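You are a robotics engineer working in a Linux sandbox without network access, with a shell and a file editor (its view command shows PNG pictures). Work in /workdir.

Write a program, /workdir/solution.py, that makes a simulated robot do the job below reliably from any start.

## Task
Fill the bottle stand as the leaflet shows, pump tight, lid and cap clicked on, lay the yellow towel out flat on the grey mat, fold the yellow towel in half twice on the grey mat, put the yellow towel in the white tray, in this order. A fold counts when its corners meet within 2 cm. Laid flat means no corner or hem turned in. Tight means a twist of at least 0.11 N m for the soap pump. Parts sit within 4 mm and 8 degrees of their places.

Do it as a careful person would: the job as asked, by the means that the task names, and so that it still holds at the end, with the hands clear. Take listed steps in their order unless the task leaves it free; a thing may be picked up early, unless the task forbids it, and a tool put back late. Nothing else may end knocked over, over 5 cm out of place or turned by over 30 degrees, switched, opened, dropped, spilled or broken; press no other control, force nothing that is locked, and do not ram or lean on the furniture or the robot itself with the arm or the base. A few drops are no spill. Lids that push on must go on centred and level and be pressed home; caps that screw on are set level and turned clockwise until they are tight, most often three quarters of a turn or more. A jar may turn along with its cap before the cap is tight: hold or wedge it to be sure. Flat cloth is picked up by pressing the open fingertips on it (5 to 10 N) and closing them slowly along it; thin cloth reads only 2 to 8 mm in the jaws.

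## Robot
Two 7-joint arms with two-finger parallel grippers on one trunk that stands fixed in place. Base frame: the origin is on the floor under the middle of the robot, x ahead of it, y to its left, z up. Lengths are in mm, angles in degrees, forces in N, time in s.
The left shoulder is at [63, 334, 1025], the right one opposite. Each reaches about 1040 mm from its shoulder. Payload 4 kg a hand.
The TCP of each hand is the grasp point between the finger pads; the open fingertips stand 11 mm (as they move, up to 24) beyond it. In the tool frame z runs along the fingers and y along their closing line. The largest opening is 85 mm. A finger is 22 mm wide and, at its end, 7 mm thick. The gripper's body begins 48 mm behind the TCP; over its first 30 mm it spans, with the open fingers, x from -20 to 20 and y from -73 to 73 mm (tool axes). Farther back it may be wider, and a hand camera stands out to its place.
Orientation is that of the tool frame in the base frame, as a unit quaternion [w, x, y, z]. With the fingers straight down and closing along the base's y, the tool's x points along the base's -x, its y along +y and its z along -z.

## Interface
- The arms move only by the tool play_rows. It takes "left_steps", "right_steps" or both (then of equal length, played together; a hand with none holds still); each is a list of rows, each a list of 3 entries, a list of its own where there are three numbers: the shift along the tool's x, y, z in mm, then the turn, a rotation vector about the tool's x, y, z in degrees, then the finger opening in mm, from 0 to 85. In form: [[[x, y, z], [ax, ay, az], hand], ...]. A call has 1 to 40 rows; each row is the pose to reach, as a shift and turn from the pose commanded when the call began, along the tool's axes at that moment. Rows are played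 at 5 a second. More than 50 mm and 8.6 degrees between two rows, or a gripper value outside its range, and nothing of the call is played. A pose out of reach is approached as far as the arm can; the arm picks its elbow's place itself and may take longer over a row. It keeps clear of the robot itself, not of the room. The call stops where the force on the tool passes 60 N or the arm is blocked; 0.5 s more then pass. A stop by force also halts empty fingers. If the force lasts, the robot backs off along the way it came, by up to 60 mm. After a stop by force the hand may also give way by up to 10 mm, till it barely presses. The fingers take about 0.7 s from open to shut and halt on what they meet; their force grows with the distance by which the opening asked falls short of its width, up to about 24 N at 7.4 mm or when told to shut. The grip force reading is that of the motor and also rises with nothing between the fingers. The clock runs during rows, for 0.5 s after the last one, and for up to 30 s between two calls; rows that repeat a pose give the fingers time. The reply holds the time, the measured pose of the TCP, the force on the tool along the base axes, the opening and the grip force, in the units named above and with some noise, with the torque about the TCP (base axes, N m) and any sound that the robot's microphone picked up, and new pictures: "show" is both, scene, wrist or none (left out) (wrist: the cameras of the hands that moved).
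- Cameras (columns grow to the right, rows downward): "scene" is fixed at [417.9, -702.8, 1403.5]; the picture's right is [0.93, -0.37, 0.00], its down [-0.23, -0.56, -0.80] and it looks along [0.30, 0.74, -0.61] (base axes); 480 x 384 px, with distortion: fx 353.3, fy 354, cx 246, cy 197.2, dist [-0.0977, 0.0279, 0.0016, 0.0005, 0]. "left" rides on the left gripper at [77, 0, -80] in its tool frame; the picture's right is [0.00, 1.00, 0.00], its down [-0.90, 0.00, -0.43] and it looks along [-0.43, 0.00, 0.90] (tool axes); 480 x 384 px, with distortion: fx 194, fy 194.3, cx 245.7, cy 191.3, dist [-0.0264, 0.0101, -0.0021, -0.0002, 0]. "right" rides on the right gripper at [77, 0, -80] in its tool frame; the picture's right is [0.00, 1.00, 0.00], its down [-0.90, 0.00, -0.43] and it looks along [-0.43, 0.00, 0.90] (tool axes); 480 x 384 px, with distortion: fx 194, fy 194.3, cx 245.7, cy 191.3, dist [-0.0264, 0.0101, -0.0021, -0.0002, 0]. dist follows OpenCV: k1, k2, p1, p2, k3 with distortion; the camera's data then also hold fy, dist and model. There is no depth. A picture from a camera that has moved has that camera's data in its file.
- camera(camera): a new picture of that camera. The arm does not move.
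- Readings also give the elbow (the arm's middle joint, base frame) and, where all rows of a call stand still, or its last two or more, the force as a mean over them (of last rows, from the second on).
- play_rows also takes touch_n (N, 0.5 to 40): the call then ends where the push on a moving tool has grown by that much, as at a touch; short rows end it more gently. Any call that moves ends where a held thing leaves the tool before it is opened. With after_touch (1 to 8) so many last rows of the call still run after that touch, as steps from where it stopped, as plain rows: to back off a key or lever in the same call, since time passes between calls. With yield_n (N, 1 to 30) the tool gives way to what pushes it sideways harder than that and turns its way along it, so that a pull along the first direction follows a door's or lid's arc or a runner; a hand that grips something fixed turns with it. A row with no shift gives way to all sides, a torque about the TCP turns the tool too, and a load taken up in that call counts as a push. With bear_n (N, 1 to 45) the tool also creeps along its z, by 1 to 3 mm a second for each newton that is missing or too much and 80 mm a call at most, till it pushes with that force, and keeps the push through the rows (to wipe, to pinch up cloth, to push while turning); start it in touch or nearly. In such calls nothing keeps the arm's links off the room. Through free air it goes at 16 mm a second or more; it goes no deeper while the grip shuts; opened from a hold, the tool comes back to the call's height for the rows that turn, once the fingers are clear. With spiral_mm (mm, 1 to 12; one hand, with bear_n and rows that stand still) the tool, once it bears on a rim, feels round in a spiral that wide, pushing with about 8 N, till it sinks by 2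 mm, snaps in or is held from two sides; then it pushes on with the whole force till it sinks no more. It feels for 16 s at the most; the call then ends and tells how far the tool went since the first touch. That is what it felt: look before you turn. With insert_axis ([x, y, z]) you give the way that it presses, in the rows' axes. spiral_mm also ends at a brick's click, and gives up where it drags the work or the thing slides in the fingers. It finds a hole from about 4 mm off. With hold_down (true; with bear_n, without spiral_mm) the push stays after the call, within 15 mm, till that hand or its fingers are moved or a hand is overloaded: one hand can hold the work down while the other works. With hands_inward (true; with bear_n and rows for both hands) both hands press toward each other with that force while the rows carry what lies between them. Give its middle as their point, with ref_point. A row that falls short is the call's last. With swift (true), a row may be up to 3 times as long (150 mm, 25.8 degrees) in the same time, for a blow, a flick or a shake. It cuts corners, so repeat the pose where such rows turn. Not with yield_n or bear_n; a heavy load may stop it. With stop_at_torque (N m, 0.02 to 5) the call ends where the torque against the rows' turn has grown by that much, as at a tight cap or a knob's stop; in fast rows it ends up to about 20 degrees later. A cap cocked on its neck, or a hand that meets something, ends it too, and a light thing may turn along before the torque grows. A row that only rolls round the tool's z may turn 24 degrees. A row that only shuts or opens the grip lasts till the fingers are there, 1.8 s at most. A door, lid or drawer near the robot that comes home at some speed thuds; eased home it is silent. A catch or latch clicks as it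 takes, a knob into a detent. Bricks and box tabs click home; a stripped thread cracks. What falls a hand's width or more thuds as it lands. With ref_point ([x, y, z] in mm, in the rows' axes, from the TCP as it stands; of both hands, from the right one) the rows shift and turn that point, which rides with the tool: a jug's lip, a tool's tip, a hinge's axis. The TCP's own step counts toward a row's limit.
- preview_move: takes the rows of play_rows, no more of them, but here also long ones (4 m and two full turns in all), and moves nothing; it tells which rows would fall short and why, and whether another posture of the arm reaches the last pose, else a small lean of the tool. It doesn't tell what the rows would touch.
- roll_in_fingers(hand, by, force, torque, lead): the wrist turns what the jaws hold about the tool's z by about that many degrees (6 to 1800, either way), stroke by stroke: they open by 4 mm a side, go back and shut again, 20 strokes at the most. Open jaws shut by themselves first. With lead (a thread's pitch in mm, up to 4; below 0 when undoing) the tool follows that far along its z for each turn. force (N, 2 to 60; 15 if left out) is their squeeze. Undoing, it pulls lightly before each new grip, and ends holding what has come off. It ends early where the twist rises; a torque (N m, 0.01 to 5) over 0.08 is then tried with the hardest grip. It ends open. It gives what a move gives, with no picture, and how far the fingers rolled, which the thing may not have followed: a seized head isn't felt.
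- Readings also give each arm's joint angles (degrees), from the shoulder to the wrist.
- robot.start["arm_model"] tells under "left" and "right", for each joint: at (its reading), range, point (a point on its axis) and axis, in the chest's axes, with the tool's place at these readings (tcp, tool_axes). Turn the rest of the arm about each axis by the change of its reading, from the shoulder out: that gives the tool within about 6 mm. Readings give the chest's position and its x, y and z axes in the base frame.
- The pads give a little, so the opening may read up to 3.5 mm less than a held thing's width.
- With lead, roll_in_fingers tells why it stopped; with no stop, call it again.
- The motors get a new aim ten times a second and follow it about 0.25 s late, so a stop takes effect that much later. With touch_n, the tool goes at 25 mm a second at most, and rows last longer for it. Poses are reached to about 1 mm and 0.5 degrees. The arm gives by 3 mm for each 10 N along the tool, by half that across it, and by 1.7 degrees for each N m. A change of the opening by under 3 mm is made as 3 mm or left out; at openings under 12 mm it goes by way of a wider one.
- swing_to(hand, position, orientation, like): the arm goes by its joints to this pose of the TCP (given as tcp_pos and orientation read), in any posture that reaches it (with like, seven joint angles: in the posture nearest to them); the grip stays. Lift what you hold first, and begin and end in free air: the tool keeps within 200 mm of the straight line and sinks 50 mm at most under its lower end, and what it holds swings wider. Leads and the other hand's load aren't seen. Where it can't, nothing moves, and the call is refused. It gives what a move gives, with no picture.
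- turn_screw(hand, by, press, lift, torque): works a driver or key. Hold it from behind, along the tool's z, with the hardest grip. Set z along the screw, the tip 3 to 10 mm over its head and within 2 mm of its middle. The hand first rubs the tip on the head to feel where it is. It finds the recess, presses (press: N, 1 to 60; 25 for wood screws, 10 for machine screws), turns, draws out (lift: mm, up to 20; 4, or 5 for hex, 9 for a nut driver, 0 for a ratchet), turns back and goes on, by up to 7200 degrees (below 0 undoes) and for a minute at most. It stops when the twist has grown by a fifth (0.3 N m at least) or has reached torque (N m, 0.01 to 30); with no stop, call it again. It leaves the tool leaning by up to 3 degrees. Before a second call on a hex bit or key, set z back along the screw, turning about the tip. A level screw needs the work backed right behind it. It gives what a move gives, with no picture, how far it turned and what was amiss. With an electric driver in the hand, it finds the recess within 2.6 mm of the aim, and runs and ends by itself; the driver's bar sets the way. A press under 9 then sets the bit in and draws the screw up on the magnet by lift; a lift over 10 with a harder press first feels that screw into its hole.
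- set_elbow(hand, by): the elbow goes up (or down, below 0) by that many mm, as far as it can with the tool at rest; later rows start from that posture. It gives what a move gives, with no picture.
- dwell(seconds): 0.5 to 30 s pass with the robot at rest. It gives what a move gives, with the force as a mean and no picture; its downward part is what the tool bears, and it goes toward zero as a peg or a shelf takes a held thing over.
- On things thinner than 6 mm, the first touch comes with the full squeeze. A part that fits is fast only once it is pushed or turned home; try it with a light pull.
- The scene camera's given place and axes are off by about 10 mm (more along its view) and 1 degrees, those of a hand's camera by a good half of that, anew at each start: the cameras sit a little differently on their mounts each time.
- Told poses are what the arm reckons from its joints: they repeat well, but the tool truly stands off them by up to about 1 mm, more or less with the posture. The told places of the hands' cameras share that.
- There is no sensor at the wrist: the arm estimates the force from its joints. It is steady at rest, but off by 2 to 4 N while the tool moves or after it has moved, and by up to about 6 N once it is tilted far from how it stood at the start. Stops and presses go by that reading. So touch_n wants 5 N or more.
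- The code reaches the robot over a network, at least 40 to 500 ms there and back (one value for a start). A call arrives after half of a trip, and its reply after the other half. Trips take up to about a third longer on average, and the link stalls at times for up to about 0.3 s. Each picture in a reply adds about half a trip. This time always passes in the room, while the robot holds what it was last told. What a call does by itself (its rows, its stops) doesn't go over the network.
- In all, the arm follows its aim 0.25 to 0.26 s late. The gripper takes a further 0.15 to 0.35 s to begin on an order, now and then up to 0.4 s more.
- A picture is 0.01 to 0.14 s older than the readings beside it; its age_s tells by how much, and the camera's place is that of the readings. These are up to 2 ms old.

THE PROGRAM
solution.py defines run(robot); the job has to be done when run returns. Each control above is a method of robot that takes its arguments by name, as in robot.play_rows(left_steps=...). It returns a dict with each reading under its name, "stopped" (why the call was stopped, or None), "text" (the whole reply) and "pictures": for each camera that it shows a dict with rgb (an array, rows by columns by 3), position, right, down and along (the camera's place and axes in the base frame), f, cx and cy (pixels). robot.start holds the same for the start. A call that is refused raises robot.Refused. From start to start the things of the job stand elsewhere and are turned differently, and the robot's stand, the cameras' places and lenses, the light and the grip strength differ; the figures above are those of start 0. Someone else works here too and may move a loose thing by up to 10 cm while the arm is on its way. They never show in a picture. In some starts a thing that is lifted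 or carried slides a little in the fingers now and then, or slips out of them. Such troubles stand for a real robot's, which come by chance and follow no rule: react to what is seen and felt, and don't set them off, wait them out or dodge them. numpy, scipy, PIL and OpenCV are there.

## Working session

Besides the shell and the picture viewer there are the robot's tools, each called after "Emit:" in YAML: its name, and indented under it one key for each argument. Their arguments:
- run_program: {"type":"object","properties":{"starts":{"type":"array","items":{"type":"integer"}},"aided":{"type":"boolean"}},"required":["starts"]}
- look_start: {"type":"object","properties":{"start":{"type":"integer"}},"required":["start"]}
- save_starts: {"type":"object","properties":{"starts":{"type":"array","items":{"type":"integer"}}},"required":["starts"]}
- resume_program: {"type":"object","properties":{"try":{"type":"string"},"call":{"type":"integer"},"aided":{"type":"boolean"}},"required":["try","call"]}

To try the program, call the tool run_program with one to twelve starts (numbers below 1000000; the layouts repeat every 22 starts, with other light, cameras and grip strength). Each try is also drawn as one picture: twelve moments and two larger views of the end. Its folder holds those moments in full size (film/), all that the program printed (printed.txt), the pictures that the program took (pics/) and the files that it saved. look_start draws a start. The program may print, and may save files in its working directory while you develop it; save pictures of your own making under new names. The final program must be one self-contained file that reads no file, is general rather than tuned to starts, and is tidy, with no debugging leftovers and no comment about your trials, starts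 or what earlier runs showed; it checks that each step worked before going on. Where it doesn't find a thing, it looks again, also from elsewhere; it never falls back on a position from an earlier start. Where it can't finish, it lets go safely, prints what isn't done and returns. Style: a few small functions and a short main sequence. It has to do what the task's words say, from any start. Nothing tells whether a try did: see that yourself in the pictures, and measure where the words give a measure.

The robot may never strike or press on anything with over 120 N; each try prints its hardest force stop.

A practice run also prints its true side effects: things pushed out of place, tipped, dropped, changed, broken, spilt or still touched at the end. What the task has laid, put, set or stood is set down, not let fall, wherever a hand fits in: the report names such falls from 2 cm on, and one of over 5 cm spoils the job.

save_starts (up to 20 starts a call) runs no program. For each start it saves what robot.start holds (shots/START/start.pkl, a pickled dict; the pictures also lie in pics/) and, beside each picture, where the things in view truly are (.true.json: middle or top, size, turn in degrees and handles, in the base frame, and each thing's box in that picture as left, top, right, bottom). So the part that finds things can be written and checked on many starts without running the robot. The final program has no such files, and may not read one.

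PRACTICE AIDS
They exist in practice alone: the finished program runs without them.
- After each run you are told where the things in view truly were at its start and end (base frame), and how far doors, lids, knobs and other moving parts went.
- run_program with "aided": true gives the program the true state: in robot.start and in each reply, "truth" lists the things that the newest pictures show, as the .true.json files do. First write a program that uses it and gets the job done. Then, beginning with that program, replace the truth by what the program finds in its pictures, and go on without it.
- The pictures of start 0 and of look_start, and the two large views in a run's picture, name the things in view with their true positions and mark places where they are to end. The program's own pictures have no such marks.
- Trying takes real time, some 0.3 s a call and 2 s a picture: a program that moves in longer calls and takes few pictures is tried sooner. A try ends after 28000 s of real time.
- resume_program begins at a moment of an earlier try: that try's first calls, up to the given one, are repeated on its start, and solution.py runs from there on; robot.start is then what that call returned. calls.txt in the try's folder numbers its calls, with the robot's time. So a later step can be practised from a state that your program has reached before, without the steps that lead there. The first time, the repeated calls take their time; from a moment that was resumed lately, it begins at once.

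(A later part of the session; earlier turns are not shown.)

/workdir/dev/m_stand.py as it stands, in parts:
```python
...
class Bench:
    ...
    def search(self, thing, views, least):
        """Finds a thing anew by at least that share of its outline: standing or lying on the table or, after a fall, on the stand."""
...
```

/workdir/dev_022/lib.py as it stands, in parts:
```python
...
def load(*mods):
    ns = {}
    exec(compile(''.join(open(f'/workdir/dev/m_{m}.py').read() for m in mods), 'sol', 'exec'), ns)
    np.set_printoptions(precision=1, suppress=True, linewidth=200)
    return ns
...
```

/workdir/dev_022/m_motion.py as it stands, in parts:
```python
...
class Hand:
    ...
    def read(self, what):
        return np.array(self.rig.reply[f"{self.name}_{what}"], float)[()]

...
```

```bash
cd /workdir && python3 - <<'E'
import glob,re,json
for run in ('021','022'):
  for p in sorted(glob.glob(f'runs/{run}_start*/log.txt')):
    st=p.split('start')[1].split('/')[0]; v=None; out=[]
    L=open(p).read().split('\n')
    for i,l in enumerate(L):
        if l.startswith('TRIAL'): v=re.search(r"'v2': '(\w)'",l).group(1)
        if l.startswith('PLAN fold') and l.count("('")==1:
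            w=next(x for x in L[i:] if x.startswith('PINCH'))
            out.append(v+' '+l[10:].split(' ',1)[1].replace(' ','')[:60]+' '+w.split(': ')[1][:-1])
    if out: print(run,st,' | '.join(out))
E
diff <(grep -n "" dev_022/m_towel.py | cut -d: -f2-) <(cat dev/m_towel.py) | cut -c1-200 | head -150
```

```text
021 14 C 85.51[('left',-11,34,10)] 6.8
021 16 D 93.7[('right',180,26,38)] 6.3 | A 100.77[('right',8,21,34)] 2.8 | A 100.99[('right',7,23,38)] 7.3
021 2 D 96.03[('right',3,22,40)] 7.7 | D 95.82[('right',5,11,18)] 4.0 | D 95.16[('right',4,14,24)] 4.0 | D 95.38[('right',3,15,24)] 6.4
021 21 C 131.13[('right',-139,11,0)] 2.7 | C 131.41[('right',-139,9,0)] 6.2
021 5 A 92.66[('right',2,11,16)] 7.6 | A 82.53[('left',-23,57,8)] 4.3 | A 82.02[('left',-21,56,10)] 4.3 | A 82.54[('left',-16,52,6)] 4.3 | C 90.31[('right',-1,14,18)] 2.0 | C 90.04[('right',-1,12,18)] 3.6 | C 90.08[('right',0,8,14)] 8.8
021 7 A 93.48[('right',-179,21,32)] 2.3 | A 93.28[('right',1,16,36)] 2.9 | A 93.19[('right',179,26,36)] 6.7
022 0 A 94.81[('left',179,33,2)] 4.7 | A 95.57[('left',180,33,2)] 5.8 | A 97.93[('right',-178,33,36)] 8.6
022 13 B 94.99[('left',-5,41,39)] 6.5
022 14 A 85.81[('left',-9,29,8)] 6.1
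022 16 A 88.76[('right',177,15,38)] 2.4 | A 90.11[('left',-5,33,6)] 6.3
022 2 A 92.46[('right',179,22,42)] 10.8
022 3 B 93.4[('left',-5,38,35)] 3.5 | B 94.82[('left',-4,38,35)] 6.6
022 5 B 89.93[('right',-2,14,21)] 4.9 | B 90.64[('right',-2,17,21)] 6.8
022 7 A -88.52[('left',3,12,20)] 8.1
022 8 B 83.94[('left',-13,34,31)] 6.0
11,13c11,13
< K = dict(drag_inset=36, twist=0, stretch=1, lag=1, d1=34, k1=2, skew1=3, side1=16, apex1=90, end1=16, open1=44, mode1='up', shear=6,
<          d2=34, lean2=9, force=8, k2=-9, along2=50, apex2=100, end2=24, open2=34, mode2='retreat', always=0, keep=1,
<          px=20, py=20, phi=45, open3=85, force3=12, drag3=25, mode3='spread', least3=5)
---
> K = dict(drag_inset=36, twist=0, stretch=1, d1=34, k1=4, skew1=3, side1=16, apex1=90, end1=16, open1=24, mode1='retreat', shear=8,
>          d2=34, lean2=9, force2=8, k2=-9, along2=72, apex2=100, end2=22, open2=30, mode2='retreat', always=0, keep=1,
>          px=42, py=42, phi=45, open3=70, force3=12, drag3=25, least3=9, back=0, sweep3=0, spread3=6, peel=0)
72c72
<             if 150 < norm(piece[-1] - piece[0]) < 340 and abs((piece - piece[0]) @ inward).max() < 17:
---
>             if 175 < norm(piece[-1] - piece[0]) < 340 and abs((piece - piece[0]) @ inward).max() < 17:
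149,152c149,159
< def descent(end, way, length, drag):
<     """Points on the way of hanging cloth that is laid down backward and drawn taut."""
<     return [end + (length * ahead + drag * rest) * way + (length * rise + 7) * UP
<             for ahead, rest, rise in ((1, 1, 1.07), (0.7, 0.8, 0.87), (0.4, 0.55, 0.66), (0.16, 0.35, 0.38), (0.03, 0.25, 0.14), (0, 0, 0.03), (0, 0, 0))]
---
> def descent(end, way, length, drag, back=0):
>     """Points on the way of hanging cloth that is laid down backward, drawn taut and set down a little forward again."""
>     return [end + (length * ahead + drag * rest - back * past) * way + (length * rise + 7) * UP for ahead, rest, past, rise in (
>         (1, 1, 0, 1.07), (0.7, 0.8, 0, 0.87), (0.4, 0.55, 0.2, 0.66), (0.16, 0.35, 0.5, 0.38), (0.03, 0.25, 1.5, 0.14), (0, 0, 0.3, 0.03), (0, 0, 0, 0))]
> 
> 
> def hung_way(hand, pinch, down, twist):
>     """Poses of the tool that lift pinched cloth clear, turn it and lay it down along a descent."""
>     start, azimuth = pinch.point + pinch.sweep, heading(pinch.axes[:, 0])
>     steps = [(start + (down[0] - start) * (share, share, share ** 0.6), share) for share in (0.15, 0.4, 0.7, 1)] + [(p, 1) for p in down]
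>     return held_way(hand, [(p, azimuth + share * twist) for p, share in steps])
161c168
<         self.spot = frame(mat.at(-22, -6 * self.side), heading(mat.R[:, 0]))
---
>         self.spot = frame(mat.p + 24 * level(rig.other(rig.nearest(mat.p)).shoulder - mat.p), heading(mat.R[:, 0]))
165a173,175
>         for hand in rig.hands:
>             outward = np.sign(hand.shoulder[1]) * max(15, np.sign(hand.shoulder[1]) * hand.bearing(mat.p) + 25)
>             hand.rest = hand.shoulder + 400 * toward(outward) + 10 * UP, aim(outward, 10)
192,195c202,203
<         corners = Cloth([view], frame(self.mat.p + height * UP, heading(self.mat.R[:, 0])), self.tray).corners
<         nearest = min((found.p for found in corners), key=lambda p: norm(p - corner), default=0 * UP)
<         self.mark(corner, nearest)
<         if norm(nearest - corner) > 22:
---
>         cloth = Cloth([view], frame(self.mat.p + height * UP, heading(self.mat.R[:, 0])), self.tray)
>         if cloth.area < 3000 or norm(cloth.ring - corner).min() > 30:
196a205,206
>         nearest = min((found.p for found in cloth.corners if norm(found.p - corner) < 20), key=lambda p: norm(p - corner), default=corner)
>         self.mark(corner, nearest)
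214a225,230
>     def slide_fingers(self, hand, opening, sweep, force, wait):
>         """Presses the fingertips on the cloth for some rows, then shuts or opens them while the hand shifts."""
>         shares = [0] * wait + ([0.22, 0.44, 0.66, 1, 1, 1, 1] if sweep.any() or abs(opening - hand.opening) > 50 else [1, 1])
>         self.rig.play({hand: [(hand.p + swept * sweep, hand.R, hand.opening + share * (opening - hand.opening)) for share, swept in zip(shares, [0] + shares)]},
>                       bear_n=force, insert_axis=(-UP @ hand.R).tolist())
> 
222,225c238,239
<         for hand, ((_, _, opening, sweep), _) in plan.items():
<             shut = [0] * int(3 + height / 5) + ([0.22, 0.44, 0.66, 1, 1, 1, 1] if sweep.any() or opening > 50 else [1, 1])
<             rig.play({hand: [(hand.p + swept * sweep, hand.R, opening * (1 - share)) for share, swept in zip(shut, [0] * K['lag'] + shut)]},
<                      bear_n=force, insert_axis=(-UP @ hand.R).tolist())
---
>         for hand, (pinch, _) in plan.items():
>             self.slide_fingers(hand, 0, pinch.sweep, force, int(3 + height / 5))
242,252c256,263
<         if mode == 'spread':
<             for hand in hands:
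<                 self.rig.play({hand: [(hand.p, hand.R, share * opening) for share in (0, 0, 0, 0, 0.2, 0.4, 0.6, 0.8, 1, 1)]},
<                               bear_n=K.get('spread3', 6), insert_axis=(-UP @ hand.R).tolist())
<         else:
<             self.rig.play({hand: [(hand.p + abs(hand.R[2, 1]) * opening / 2 * UP, hand.R, opening)] * 5 for hand in hands})
<         self.phase('opened')
<         away = away * (mode == 'retreat')
<         self.rig.follow({hand: [(p, hand.within_reach(p, hand.R), None) for p in (
<             hand.p + 15 * away + 2 * UP, hand.p + 35 * away + 7 * UP, hand.p + 45 * away + 35 * UP, hand.p + 45 * away + 80 * UP)]
<             for hand in hands})
---
>         self.rig.play({hand: [(hand.p + abs(hand.R[2, 1]) * opening / 2 * UP, hand.R, opening)] * 5 for hand in hands})
>         self.withdraw(hands, away * (mode == 'retreat'))
> 
>     def withdraw(self, hands, away=0 * UP):
>         with suppress(OutOfReach):
>             self.rig.follow({hand: [(p, hand.within_reach(p, hand.R), None) for p in (
>                 hand.p + 15 * away + 2 * UP, hand.p + 35 * away + 7 * UP, hand.p + 45 * away + 35 * UP, hand.p + 45 * away + 70 * UP)]
>                 for hand in hands})
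276c287
<     def drag_plan(self, corner, hand, aside, deeper):
---
>     def drag_plan(self, corner, hand, aside, deeper, peel):
280,287c291,295
<         azimuth = hand.bearing(point) + aside
<         if (point - end) @ way > 250 and abs(twist) < 80:
<             twist = twist if K['twist'] else 11
<             steps = [(point + 30 * UP, 0), (point + (end - point) * 0.4 + 105 * UP, 0.6), (end + 8 * way + 45 * UP, 1), (end - 8 * way + 25 * UP, 1), (end + 9 * UP, 1)]
<         else:
<             down, twist = descent(end, way, 390, 0), K.get('flip', 0)
<             steps = [*((point + (down[0] - point) * (share, share, share ** 0.6), share / 2) for share in (0.15, 0.4, 0.7, 1)), *((p, 1) for p in down)]
<         return {hand: (pinch_at(hand, point, azimuth, 48), held_way(hand, [(p, azimuth + share * twist) for p, share in steps]))}
---
>         pinch = pinch_across(hand, point + 14 * corner.inward, corner.inward, aside, 56) if peel else pinch_at(hand, point, hand.bearing(point) + aside, 48)
>         if (point - end) @ way < 250 or abs(twist) > 80:
>             return {hand: (pinch, hung_way(hand, pinch, descent(end, way, 390, 0), 0))}
>         steps = [(point + 30 * UP, 0), (point + (end - point) * 0.4 + 105 * UP, 7), (end + 8 * way + 45 * UP, 11), (end - 8 * way + 25 * UP, 11), (end + 9 * UP, 11)]
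>         return {hand: (pinch, held_way(hand, [(p, heading(pinch.axes[:, 0]) + turned) for p, turned in steps]))}
289c297
<     def choices(self, cloth):
---
>     def choices(self, cloth, peel):
300,301c308,311
<             yield (corner.score + toward_mat - abs(aside) / 600 - deeper / 150 - norm(corner.p - hand.shoulder) / 4000,
<                    [corner.p], partial(self.drag_plan, corner, hand, aside, deeper))
---
>             worth = corner.score + toward_mat - abs(aside) / 600 - deeper / 150 - norm(corner.p - hand.shoulder) / 4000
>             yield worth, [corner.p], partial(self.drag_plan, corner, hand, aside, deeper, False)
>             if peel and abs(aside) == 90 and not deeper:
>                 yield worth + 0.4, [corner.p], partial(self.drag_plan, corner, hand, aside, deeper, True)
313c323
<     def flatten(self):
---
>     def flatten(self, liked=()):
315c325
<         spurned, laid = [], False
---
>         spurned, laid, area, stuck = [], False, 0, bool(len(liked))
321,322c331,337
<             for worth, places, make in sorted(self.choices(cloth), key=lambda choice: 0.5 * sum(
<                     norm(p - q) < 25 for p, q in product(choice[1], spurned)) - choice[0]):
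---
>             if area and cloth.area < min(area + 4000, 70000):
>                 spurned, stuck = spurned[-4:] + ends, True
> 
>             def rank(choice):
>                 return sum(0.5 * (norm(p - q) < 45) * sign for p in choice[1] for sign, places in ((1, spurned), (-1, liked)) for q in places) - choice[0]
> 
>             for worth, places, make in sorted(self.choices(cloth, stuck), key=rank):
329a345
>             area, ends = 0, [at_height(way[-1][0], self.top) for _, way in plan.values()]
331,335c347,350
<                 widths = self.pinch(plan)
<                 bad = [pinch.point for (pinch, _), width in zip(plan.values(), widths) if width < 2 or width > 7.4 and len(spurned) < 2]
<                 spurned = spurned + [min(places, key=lambda p: norm(p - point)) for point in bad] if bad else []
<                 if not bad:
<                     self.where, laid = self.spot.p, len(plan) > 1
---
>                 missed = [pinch.point for (pinch, _), width in zip(plan.values(), self.pinch(plan)) if width < 2]
>                 spurned = spurned + [min(places, key=lambda p: norm(p - point)) for point in missed] if missed else []
>                 if not missed:
>                     self.where, laid, area, liked = self.spot.p, len(plan) > 1, cloth.area, ()
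371c386
<     def fold(self, plan, least, opening, mode, height=3):
---
```

```bash
cd /workdir && cat dev/m_motion.py
```

```text
# ---------------------------------------------------------------- arms

UPPER_ARM, FOREARM, WRIST = 420.8, 314.4, 309.5


def tip_length(opening):
    """How far the fingertips stand beyond the TCP."""
    return np.sqrt(57.15 ** 2 - (opening / 2 - 5.5) ** 2) - 32.6


@lru_cache(None)
def finger_shape(opening):
    """Points on the outside of one finger and of its knuckle, in tool axes."""
    y, tip, shut = opening / 2, tip_length(opening), 1 - opening / 85
    finger = chain([(11, y, tip - 40), (11, y, tip), (11, y + 7, tip), (11, y + 13, tip - 40)], 5)
    knuckle = chain([(19, 0, -48), (19, 12, -48), (19, y + 2, tip - 44), (11, y + 13, tip - 37), (14, y + 33, tip - 48),
                     (14, 73 - 8 * shut, 24 * shut - 87), (20, 38, -95)], 4)
    return [np.concatenate([part * (x, 1, 1) for x in (-1, 0, 1)]) for part in (finger, knuckle)]


@lru_cache(None)
def hand_shape(opening):
    """Points on the outside of the gripper and its camera, in tool axes."""
    parts = [part * (1, side, 1) for part in finger_shape(opening) for side in (-1, 1)]
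    for spans in (((-55, -30), (-18, 18), (-115, -78)), ((60, 97), (-20, 20), (-115, -80)), ((35, 80), (-45, 45), (-160, -130))):
        parts.append(block(*(np.linspace(*span, 4) for span in spans)))
    return np.concatenate([*parts, drum((38, -78), (42, -120), (46, -170), (46, -220), step=30)])


@lru_cache(None)
def finger_solids(opening):
    return [Solid(part * (1, side, 1)) for part in finger_shape(opening) for side in (-1, 1)]


def hand_points(p, R, opening):
    return p + hand_shape(round(opening)) @ R.T


def insist(stop):
    """Makes trouble of a move that stopped."""
    if stop:
        raise (OutOfReach if stop == "out of reach" else Trouble)(f"a move stopped: {stop}")


class Hand:
    """One arm: where its tool is, what it reads and what it can reach."""

    def __init__(self, rig, name):
        self.rig, self.name = rig, name
        start = rig.reply
        model = start["arm_model"][name]
        self.shoulder = start["chest position"] + np.array(model["point"][1]) @ start["chest axes"]
        self.base_sign = np.sign(model["axis"][0][2])
        self.roll_sign = np.sign(np.dot(model["axis"][6], model["tool_axes"][2]))
        self.opening = min(85.0, self.read("width"))
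        self.p, self.R = self.pose()
        picture = start["pictures"][name]
        self.camera = (picture["position"] - self.p) @ self.R
        self.camera_axes = self.R.T @ np.array([picture[axis] for axis in ("right", "down", "along")]).T
        self.mount, self.gain = np.zeros(6), np.ones(3)
        outward = 15 * np.sign(self.shoulder[1])
        self.rest = self.shoulder + 400 * toward(outward) + 10 * UP, aim(outward, 10)

    def read(self, what):
        return np.array(self.rig.reply[f"{self.name}_{what}"], float)[()]

    def pose(self):
        return self.read("tcp_pos"), Rotation.from_quat(np.roll(self.read("orientation"), -1)).as_matrix()

    def bearing(self, point):
        return heading(point - self.shoulder)

    def posture(self, p, R):
        """Stretch, wrist bend, roll of the last joint, roll of forearm plus tool, and the elbow at its highest."""
        wrist = p - WRIST * R[:, 2]
        stretch = norm(wrist - self.shoulder)
        line = (wrist - self.shoulder) / stretch
        along = min(UPPER_ARM, (stretch ** 2 + UPPER_ARM ** 2 - FOREARM ** 2) / (2 * stretch))
        side = unit([-line[1], line[0], 0])
        elbow = self.shoulder + along * line + np.sqrt(UPPER_ARM ** 2 - along ** 2) * unit(UP - line[2] * line)
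        fore = unit(wrist - elbow)
        hinge = cross(fore, R[:, 2])
        hinge = hinge * np.sign(hinge @ side) + 0.15 * side
        carried = swing_between(fore, R[:, 2]) @ side
        last, whole = (np.degrees(np.arctan2(-v @ R[:, 0], -v @ R[:, 1])) for v in (hinge, carried))
        return stretch, angle_between(fore, R[:, 2]), last, whole, elbow

    def ease(self, p, R, least_bend=0.0):
        """Room to the nearest limit of the arm: 1 is comfortable, under 0 out of reach."""
        stretch, bend, last, whole, _ = self.posture(p, R)
        return min((731 - stretch) / 40, (stretch - 300) / 40, (114 - bend) / 15, 1 + (bend - least_bend) / 20,
                   (170 - max(abs(last), abs(whole))) / 30, 1.0)

    def twisted(self):
        joints = self.read("joint angles")
        return joints[5] < 5 or abs(joints[4]) > 110

    def within_reach(self, p, R):
        """The axes, leant away from the shoulder as far as a stretched arm needs."""
        for tilt in range(0, 60, 2):
            leant = lean(self.bearing(p), tilt) @ R
            if norm(p - WRIST * leant[:, 2] - self.shoulder) < 724:
                break
        return leant

    def spine(self, p, R):
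        """Points along the middle of the arm."""
        return chain([self.shoulder, self.posture(p, R)[4], p - WRIST * R[:, 2], p - 150 * R[:, 2]], 8)

    def line(self, start, end):
        """The straight way between two poses, rolling the way round that the last joint allows, and its turn."""
        (p0, R0), (p1, R1) = start[:2], end[:2]
        tip = turn_of(swing_between(R0[:, 2], R1[:, 2]))
        roll = turn_of((turn(tip) @ R0).T @ R1)[2]

        def at(share):
            return p0 + (p1 - p0) * share, turn(tip * share) @ R0 @ turn(roll * share * UP)

        if abs(roll) + norm(tip) > 20:
            rolls = [self.posture(*at(share))[3] for share in np.linspace(0, 1, 9)]
            roll -= 360 * np.round(np.unwrap(rolls, period=360)[-1] / 360)
        return at, np.hypot(roll, norm(tip))


class Rig:
    """The robot, with its newest readings and moves in the base frame."""

    def __init__(self, robot):
        self.robot, self.reply, self.snaps = robot, robot.start, 0
        self.hands = self.left, self.right = Hand(self, "left"), Hand(self, "right")

    def other(self, hand):
        return self.right if hand is self.left else self.left

    def nearest(self, point):
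        return min(self.hands, key=lambda hand: norm(hand.shoulder - point))

    def play(self, tracks, **options):
        """Plays {hand: [(place, axes, opening), ...]}; tells why it stopped, or None."""
        for first in range(0, len(next(iter(tracks.values()))), 40):
            rows = {h.name + "_steps": [[((p - h.p) @ h.R).tolist(), turn_of(h.R.T @ R).tolist(), float(g)]
                                        for p, R, g in track[first:first + 40]] for h, track in tracks.items()}
            self.reply = self.robot.play_rows(**rows, **options)
            self.snaps += "snap" in self.reply["text"]
            stop = self.reply["stopped"] or ("out of reach" if "short by" in self.reply["text"] else None)
            for hand, track in tracks.items():
                hand.p, hand.R, hand.opening = *hand.pose(), track[first:first + 40][-1][2]
            if stop:
                return stop
        return None

    def tracks(self, ways, step, swing):
        """Rows through {hand: [(place, axes, opening), ...]}; None keeps a value."""
        tracks = {hand: [(hand.p, hand.R, hand.opening)] for hand in ways}
        for goals in zip(*ways.values()):
            legs, count = {}, 1
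            for hand, goal in zip(ways, goals):
                last = tracks[hand][-1]
                goal = [old if new is None else new for new, old in zip(goal, last)]
                at, turned = hand.line(last, goal)
                legs[hand] = at, goal[2]
                count = max(count, int(np.ceil(max(norm(goal[0] - last[0]) / step, turned / swing))))
            for hand, (at, opening) in legs.items():
                tracks[hand] += [(*at(k / count), opening) for k in range(1, count + 1)]
        return {hand: track[1:] for hand, track in tracks.items()}

    def follow(self, ways, step=40.0, swing=7.0, **options):
        """Moves through way points; any stop is trouble."""
        insist(self.play(self.tracks(ways, step, swing), **options))

    def go(self, hand, p=None, R=None, opening=None, **options):
        self.follow({hand: [(p, R, opening)]}, **options)

    def travel(self, goals, height):
        """Takes {hand: (place, axes, opening)} there through free air at a safe height, and lets the arms settle."""
        ways = {}
        for hand, (p, R, opening) in goals.items():
            rise, over = at_height(hand.p, max(hand.p[2], height)), at_height(p, max(p[2], height))
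            ways[hand] = [(rise, hand.R, None), (over, R, opening), (p, R, None), (p, R, None)]
        tracks = {hand: [(p, hand.within_reach(p, R), g) for p, R, g in track[:-2]] + track[-2:]
                  for hand, track in self.tracks(ways, 75.0, 15.0).items()}
        insist(self.play(tracks, swift=True))

    def fly(self, hand, p, R, opening, height):
        """Takes an empty hand to a pose through free air; by its joints where the straight way would twist the arm."""
        at = hand.line((at_height(hand.p, max(hand.p[2], height)), hand.R), (at_height(p, max(p[2], height)), R))[0]
        if not hand.twisted() and all(hand.ease(q, hand.within_reach(q, axes), 30) > 0 for q, axes in map(at, np.linspace(0.1, 0.9, 9))):
            with suppress(OutOfReach):
                return self.travel({hand: (p, R, opening)}, height)
        rise, over = (at_height(q, max(q[2], height + 60)) for q in (hand.p, p))
        with suppress(OutOfReach):
            self.go(hand, rise, hand.within_reach(rise, hand.R), opening)
        self.swing(hand, over, hand.within_reach(over, R))
        self.travel({hand: (p, R, opening)}, p[2])

    def feel(self, hand, p, force=6.0):
        """Goes toward a place till the tool touches something; tells how far short it stopped."""
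        stop = self.play(self.tracks({hand: [(p, None, None)]}, 5.0, 7.0), touch_n=force)
        if stop and "as much as was asked" not in stop:
            insist(stop)
        return norm(hand.p - p)

    def press(self, hand, force, rows=4):
        """Bears straight down."""
        self.play({hand: [(hand.p, hand.R, hand.opening)] * rows}, bear_n=force, insert_axis=(-UP @ hand.R).tolist())

    def swing(self, hand, p, R):
        """Goes to a pose by the joints, ending with the elbow up; by way of its rest where there is no other."""
        _, bend, last, _, elbow = hand.posture(p, R)
        upper, wrist = elbow - hand.shoulder, p - WRIST * R[:, 2]
        like = [hand.base_sign * heading(upper), angle_between(upper, UP), 0, angle_between(upper, wrist - elbow),
                0, bend, hand.roll_sign * last]
        goal = dict(position=np.asarray(p, float).tolist(), orientation=np.roll(Rotation.from_matrix(R).as_quat(), 1).tolist())
        for attempt in range(4):
            with suppress(self.robot.Refused):
                self.reply = self.robot.swing_to(hand=hand.name, **goal, **({"like": np.array(like).tolist()} if attempt < 3 else {}))
                hand.p, hand.R = hand.pose()
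                return
            with suppress(OutOfReach):
                self.go(hand, hand.rest[0] + 50 * attempt * UP, hand.rest[1])
        raise OutOfReach("the arm finds no way")
```

```bash
cd /workdir && cat tools/zoom.py; python3 tools/zoom.py viz/a.png 6 130 260 025 8:109 8:129 8:150 8:183 18:95 18:115 18:164 18:182 10:92 10:112 10:133 10:151 10:172 16:111 16:131 13:129 13:149 7:267 7:302 5:108 3:225 0:314 5:343 13:315
```

```text
import sys,pickle,cv2,numpy as np
# zoom.py out cols half size RUN start:pic ...   crops round the towel's true centre
out,cols,half,size,run=sys.argv[1],int(sys.argv[2]),float(sys.argv[3]),int(sys.argv[4]),sys.argv[5]
import glob
tiles=[]
for a in sys.argv[6:]:
    s,n=a.split(':'); f=glob.glob(f'runs/{run}_start{s}/v/{int(n):03d}_*.pkl')[0]
    d=pickle.load(open(f,'rb')); p=d['pic']; t=[t for t in d['truth'] if 'towel' in t['name']]
    c=np.array(t[0]['centre'] if t else (715,90,750.)); A=np.array([p[k] for k in ('right','down','along')])
    l=A@(c-np.array(p['position'])); px=np.array([p['cx'],p['cy']])+p['f']*l[:2]/l[2]; h=half/l[2]*p['f']
    M=np.array([[size/2/h,0,size/2-px[0]*size/2/h],[0,size/2/h,size*0.375-px[1]*size/2/h]])
    im=cv2.warpAffine(np.ascontiguousarray(p['rgb'][...,::-1]),M,(size,size*3//4),flags=cv2.INTER_CUBIC)
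    cv2.putText(im,a,(4,14),0,0.5,(0,0,255),1); tiles.append(im)
while len(tiles)%cols: tiles.append(np.zeros_like(tiles[0]))
cv2.imwrite(out,np.vstack([np.hstack(tiles[i:i+cols]) for i in range(0,len(tiles),cols)]))
```

View /workdir/viz/a.png

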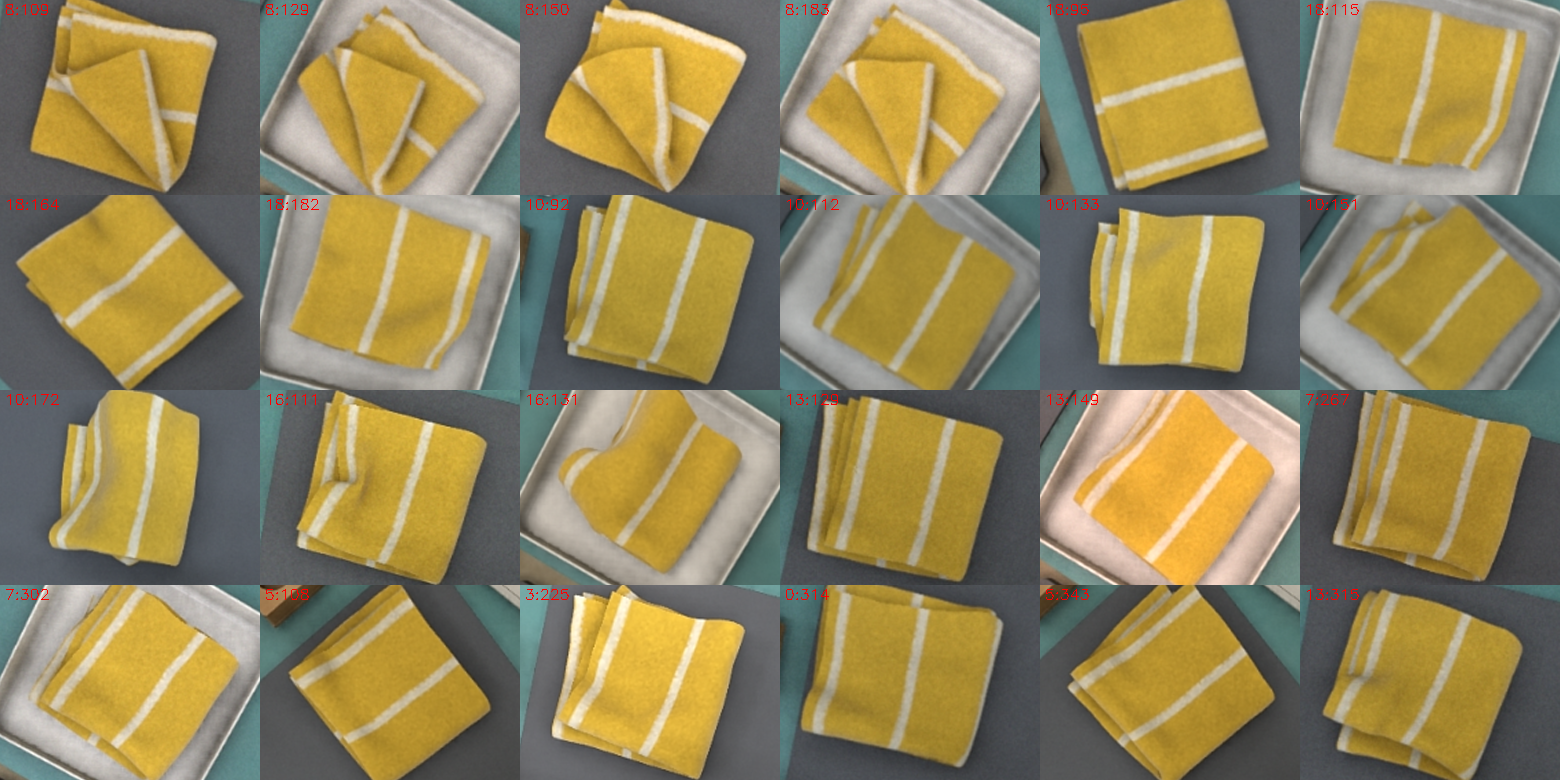

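```bash
cd /workdir && python3 - <<'E'
import glob,json,numpy as np
f=lambda c:str(np.asarray(c).round().astype(int).tolist()).replace(' ','')
for p in sorted(glob.glob('runs/021_start*/log.txt')):
    st=p.split('start')[1].split('/')[0]; w=''
    for l in open(p):
        if l.startswith('PINCH'): w=l.strip()[7:-1]
        if l.startswith('F3'):
            d=json.loads(l[3:]); print(st,w,{k:(f(v) if isinstance(v,list) else v) for k,v in d.items() if k in ('n','v','spread','before','after','top')})
E
python3 - <<'E'
import pickle,glob
d=pickle.load(open(glob.glob('/workdir/runs/025_start18/v/095_*.pkl')[0],'rb'))
for t in d['truth']:
    if 'towel' in t['name']: print(t)
E
ls sur; wc -l sur/*.py
```

```text
14 'left': 8.2 {'n': 116, 'v': 'hang', 'spread': '[22,34]', 'before': '[[5,1,3],[8,5,9],[-4,2,15],[-9,-9,21]]', 'top': 787.0, 'after': '[[3,-8,3],[15,2,8],[1,-2,16],[-18,8,19]]'}
14 'right': 7.5 {'n': 129, 'v': 'wipe', 'spread': '[34,48]', 'before': '[[3,-8,3],[15,2,8],[1,-2,16],[-18,8,19]]', 'top': 777.0, 'after': '[[-6,13,3],[18,7,7],[16,-16,15],[-29,-4,17]]'}
14 'right': 8.2 {'n': 142, 'v': 'deep', 'spread': '[48,88]', 'before': '[[-6,13,3],[18,7,7],[16,-16,15],[-29,-4,17]]', 'top': 783.0, 'after': '[[17,-33,3],[21,-3,3],[4,4,10],[-42,32,3]]'}
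16 'left': 8.4 {'n': 118, 'v': 'wipe', 'spread': '[22,23]', 'before': '[[-1,6,5],[4,7,11],[-1,3,17],[-1,-15,24]]', 'top': 787.0, 'after': '[[0,9,9],[13,-6,11],[-3,3,16],[-10,-6,23]]'}
16 'right': 8.4 {'n': 131, 'v': 'hang', 'spread': '[23,32]', 'before': '[[0,9,9],[13,-6,11],[-3,3,16],[-10,-6,23]]', 'top': 800.0, 'after': '[[-6,12,3],[18,-2,3],[1,0,25],[-13,-10,27]]'}
16 'right': 7.3 {'n': 144, 'v': 'drag', 'spread': '[32,47]', 'before': '[[-6,12,3],[18,-2,3],[1,0,25],[-13,-10,27]]', 'top': 791.0, 'after': '[[18,5,5],[20,-10,8],[-11,5,15],[-26,1,24]]'}
16 'left': 0.0 {'n': 157, 'v': 'edge', 'spread': '[47,48]', 'before': '[[18,5,5],[20,-10,8],[-11,5,15],[-26,1,24]]', 'top': 791.0, 'after': '[[18,7,5],[21,-8,8],[-12,4,15],[-27,-2,24]]'}
2 'left': 8.8 {'n': 182, 'v': 'deep', 'spread': '[27,29]', 'before': '[[-2,-1,4],[0,11,11],[3,6,17],[-1,-16,23]]', 'top': 787.0, 'after': '[[2,0,5],[12,-13,9],[-2,13,9],[-11,0,21]]'}
2 'right': 10.3 {'n': 195, 'v': 'hang', 'spread': '[29,47]', 'before': '[[2,0,5],[12,-13,9],[-2,13,9],[-11,0,21]]', 'top': 801.0, 'after': '[[-29,5,3],[17,-6,3],[13,8,27],[0,-7,32]]'}
2 'right': 7.3 {'n': 208, 'v': 'wipe', 'spread': '[47,35]', 'before': '[[-29,5,3],[17,-6,3],[13,8,27],[0,-7,32]]', 'top': 799.0, 'after': '[[4,2,17],[16,-2,29],[-1,9,16],[-19,-9,24]]'}
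2 'left': 14.7 {'n': 221, 'v': 'edge', 'spread': '[35,41]', 'before': '[[4,2,17],[16,-2,29],[-1,9,16],[-19,-9,24]]', 'top': 802.0, 'after': '[[-5,0,22],[26,-1,17],[-6,8,43],[-15,-8,37]]'}
5 'right': 8.8 {'n': 114, 'v': 'drag', 'spread': '[31,22]', 'before': '[[-1,0,3],[-1,13,11],[5,5,16],[-3,-18,26]]', 'top': 785.0, 'after': '[[11,-4,4],[-5,11,9],[0,4,15],[-6,-11,26]]'}
5 'right': 13.1 {'n': 126, 'v': 'deep', 'spread': '[22,46]', 'before': '[[11,-4,4],[-5,11,9],[0,4,15],[-6,-11,26]]', 'top': 796.0, 'after': '[[-29,3,3],[13,12,8],[17,-3,12],[0,-13,34]]'}
5 'right': 10.8 {'n': 138, 'v': 'pin', 'spread': '[46,42]', 'before': '[[-29,3,3],[13,12,8],[17,-3,12],[0,-13,34]]', 'top': 784.0, 'after': '[[21,4,4],[-1,12,12],[-2,-3,16],[-18,-13,26]]'}
5 'right': 9.5 {'n': 151, 'v': 'corner', 'spread': '[42,43]', 'before': '[[21,4,4],[-1,12,12],[-2,-3,16],[-18,-13,26]]', 'top': 782.0, 'after': '[[18,10,13],[2,8,21],[-1,-5,30],[-19,-13,33]]'}
5 'right': 8.8 {'n': 278, 'v': 'drag', 'spread': '[15,22]', 'before': '[[6,-4,5],[6,2,15],[-3,5,23],[-9,-2,26]]', 'top': 783.0, 'after': '[[8,-3,4],[9,1,15],[-3,4,20],[-14,-2,26]]'}
7 'right': 0.0 {'n': 132, 'v': 'drag', 'spread': '[15,16]', 'before': '[[-5,2,6],[2,2,12],[8,-5,22],[-6,1,25]]', 'top': 784.0, 'after': '[[-5,2,6],[3,2,12],[9,-5,22],[-7,1,25]]'}
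7 'left': 4.1 {'n': 143, 'v': 'wipe', 'spread': '[16,17]', 'before': '[[-5,2,6],[3,2,12],[9,-5,22],[-7,1,25]]', 'top': 784.0, 'after': '[[-4,2,6],[4,1,12],[8,-5,22],[-8,1,25]]'}
7 'left': 10.4 {'n': 157, 'v': 'edge', 'spread': '[17,79]', 'before': '[[-4,2,6],[4,1,12],[8,-5,22],[-8,1,25]]', 'top': 792.0, 'after': '[[-4,46,43],[-8,14,30],[11,-32,20],[0,-27,28]]'}
{'name': 'yellow towel', 'centre': [380.0, -489.0, 755.0], 'corners': [[383.0, -600.0, 755.0], [488.0, -484.0, 753.0], [387.0, -383.0, 747.0], [272.0, -489.0, 752.0]], 'top_z': 776.0, 'own_corners': [[283.0, -497.0, 747.0], [280.0, -498.0, 768.0], [274.0, -486.0, 758.0], [272.0, -489.0, 752.0]], 'lies_open': 0.27}
MUJOCO_LOG.TXT
sim.py
t1.py
t2.py
  137 sur/sim.py
    8 sur/t1.py
   10 sur/t2.py
  155 total
```

```bash
cd /workdir && grep -E "^#|^PLAN|^F[123]|^TRIAL" runs/025_start10/log.txt | awk '{ if ($1 ~ /^#/) { split($2,a,"="); split($3,b,"="); printf "%s t=%s rt=%s %s %s %s %s\n", $1,a[2],b[2],$4,$5,$6,$7 } else print substr($0,1,70) }' | cut -c1-100 | sed -n '1,135p' | awk 'NR<6 || NR>30'
```

```text
#1 t=8.3 rt=10 swing_to {'hand': 'left', 'position':
#2 t=16.1 rt=20 swing_to {'hand': 'right', 'position':
#3 t=19.4 rt=25 play_rows {'swift': True} |
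#4 t=None rt=26 camera {'camera': 'right'} 
#5 t=22.2 rt=29 play_rows {'swift': True} |
#31 t=70.0 rt=103 play_rows {'swift': True} |
#32 t=None rt=105 camera {'camera': 'right'} 
#33 t=73.0 rt=108 play_rows {'swift': True} |
#34 t=None rt=109 camera {'camera': 'right'} 
TRIAL 1 73.0 {'shear': 8, 'skew1': 3, 'end2': 22, 'open2': 30, 'mode2'
#35 t=76.1 rt=113 play_rows {'swift': True} |
#36 t=None rt=115 camera {'camera': 'right'} 
#37 t=78.5 rt=118 play_rows {'swift': True} |
#38 t=None rt=119 camera {'camera': 'right'} 
PLAN drag 1.07 0.34 [[784.0, -95.0]] [('right', 16, False, [576.0, 201
#39 t=81.1 rt=122 play_rows {'swift': True} |
#40 t=82.3 rt=124 play_rows {} | r
#41 t=85.9 rt=140 play_rows {'bear_n': 8, 'insert_axis':
#42 t=87.1 rt=145 play_rows {} | r
#43 t=91.5 rt=165 play_rows {} | r
#44 t=93.8 rt=174 play_rows {} | r
#45 t=95.3 rt=178 play_rows {} | r
#46 t=98.8 rt=184 play_rows {'swift': True} |
#47 t=101.1 rt=188 play_rows {'swift': True} |
#48 t=None rt=190 camera {'camera': 'left'} 
#49 t=103.6 rt=193 play_rows {'swift': True} |
#50 t=None rt=194 camera {'camera': 'left'} 
#51 t=106.7 rt=199 play_rows {'swift': True} |
#52 t=None rt=200 camera {'camera': 'left'} 
#53 t=110.0 rt=205 play_rows {'swift': True} |
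#54 t=None rt=206 camera {'camera': 'right'} 
#55 t=112.7 rt=209 play_rows {'swift': True} |
#56 t=None rt=211 camera {'camera': 'left'} 
#57 t=115.5 rt=215 play_rows {'swift': True} |
#58 t=None rt=216 camera {'camera': 'right'} 
PLAN fold 0.33 3.34 [('left', 93, 0, 6), ('right', 92, 0, 18)]
#59 t=118.4 rt=220 play_rows {'swift': True} |
#60 t=121.3 rt=224 play_rows {'swift': True} |
#61 t=123.8 rt=227 play_rows {'swift': True} |
#62 t=125.0 rt=229 play_rows {} | l
#63 t=128.2 rt=242 play_rows {'bear_n': 8, 'insert_axis':
#64 t=131.2 rt=260 play_rows {'bear_n': 8, 'insert_axis':
#65 t=132.9 rt=271 play_rows {} | l
#66 t=None rt=273 camera {'camera': 'scene'} 
#67 t=136.4 rt=292 play_rows {} | l
#68 t=None rt=294 camera {'camera': 'scene'} 
#69 t=138.2 rt=302 play_rows {} | l
#70 t=139.8 rt=307 play_rows {} | l
#71 t=142.8 rt=311 play_rows {'swift': True} |
#72 t=146.4 rt=315 play_rows {'swift': True} |
#73 t=None rt=317 camera {'camera': 'left'} 
#74 t=148.9 rt=320 play_rows {'swift': True} |
#75 t=None rt=321 camera {'camera': 'left'} 
F1 {"n": 75, "t": 148.9, "v": "A", "seen": [[9, -154], [-8, 165], [-15
#76 t=151.7 rt=325 play_rows {'swift': True} |
#77 t=None rt=326 camera {'camera': 'left'} 
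#78 t=154.1 rt=330 play_rows {'swift': True} |
#79 t=None rt=331 camera {'camera': 'left'} 
PLAN fold 0.27 94.13 [('left', 179, 33, 32)]
#80 t=158.4 rt=338 play_rows {'swift': True} |
#81 t=159.6 rt=340 play_rows {} | l
#82 t=164.0 rt=360 play_rows {'bear_n': 12, 'insert_axis':
#83 t=165.2 rt=368 play_rows {} | l
#84 t=None rt=369 camera {'camera': 'scene'} 
#85 t=168.8 rt=390 play_rows {} | l
#86 t=None rt=391 camera {'camera': 'scene'} 
#87 t=171.0 rt=403 play_rows {} | l
#88 t=172.6 rt=409 play_rows {} | l
#89 t=175.8 rt=414 play_rows {'swift': True} |
#90 t=None rt=415 camera {'camera': 'left'} 
#91 t=178.3 rt=418 play_rows {'swift': True} |
#92 t=None rt=419 camera {'camera': 'left'} 
#93 t=180.6 rt=422 play_rows {'swift': True} |
#94 t=None rt=423 camera {'camera': 'left'} 
F2 {"n": 94, "t": 180.6, "v": "A", "spread": 34, "seen": [[0, 20], [0,
#95 t=182.6 rt=425 play_rows {'swift': True} |
#96 t=None rt=426 camera {'camera': 'left'} 
PLAN tray 0.25 0.25 left 0 12 3 [695.0, -227.0, 785.0]
#97 t=185.1 rt=429 play_rows {'swift': True} |
#98 t=186.1 rt=430 play_rows {} | l
#99 t=191.4 rt=453 play_rows {'bear_n': 9, 'insert_axis':
#100 t=192.6 rt=460 play_rows {} | l
#101 t=None rt=462 camera {'camera': 'scene'} 
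#102 t=201.6 rt=501 play_rows {} | l
#103 t=203.6 rt=509 play_rows {} | l
#104 t=None rt=512 camera {'camera': 'scene'} 
#105 t=204.6 rt=516 play_rows {} | l
#106 t=207.6 rt=531 play_rows {'bear_n': 6, 'insert_axis':
#107 t=209.2 rt=537 play_rows {} | l
#108 t=213.1 rt=541 play_rows {'swift': True} |
#109 t=215.3 rt=544 play_rows {'swift': True} |
#110 t=None rt=546 camera {'camera': 'right'} 
#111 t=217.9 rt=548 play_rows {'swift': True} |
#112 t=None rt=549 camera {'camera': 'right'} 
#113 t=220.2 rt=551 play_rows {'swift': True} |
#114 t=None rt=552 camera {'camera': 'right'} 
#115 t=223.3 rt=556 play_rows {'swift': True} |
#116 t=None rt=557 camera {'camera': 'right'} 
F3 {"n": 116, "t": 223.3, "v": "f110", "ok": true, "spread": [34, 33],
#117 t=226.4 rt=561 play_rows {'swift': True} |
#118 t=None rt=562 camera {'camera': 'right'} 
PLAN tray 0.34 0.35 right -40 0 -7 [715.0, 84.0, 784.0]
#119 t=229.1 rt=565 play_rows {'swift': True} |
#120 t=230.1 rt=567 play_rows {} | r
#121 t=235.6 rt=598 play_rows {'bear_n': 18, 'insert_axis':
#122 t=236.8 rt=605 play_rows {} | r
#123 t=None rt=607 camera {'camera': 'scene'} 
#124 t=244.9 rt=662 play_rows {} | r
#125 t=None rt=664 camera {'camera': 'scene'} 
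#126 t=245.9 rt=670 play_rows {} | r
```

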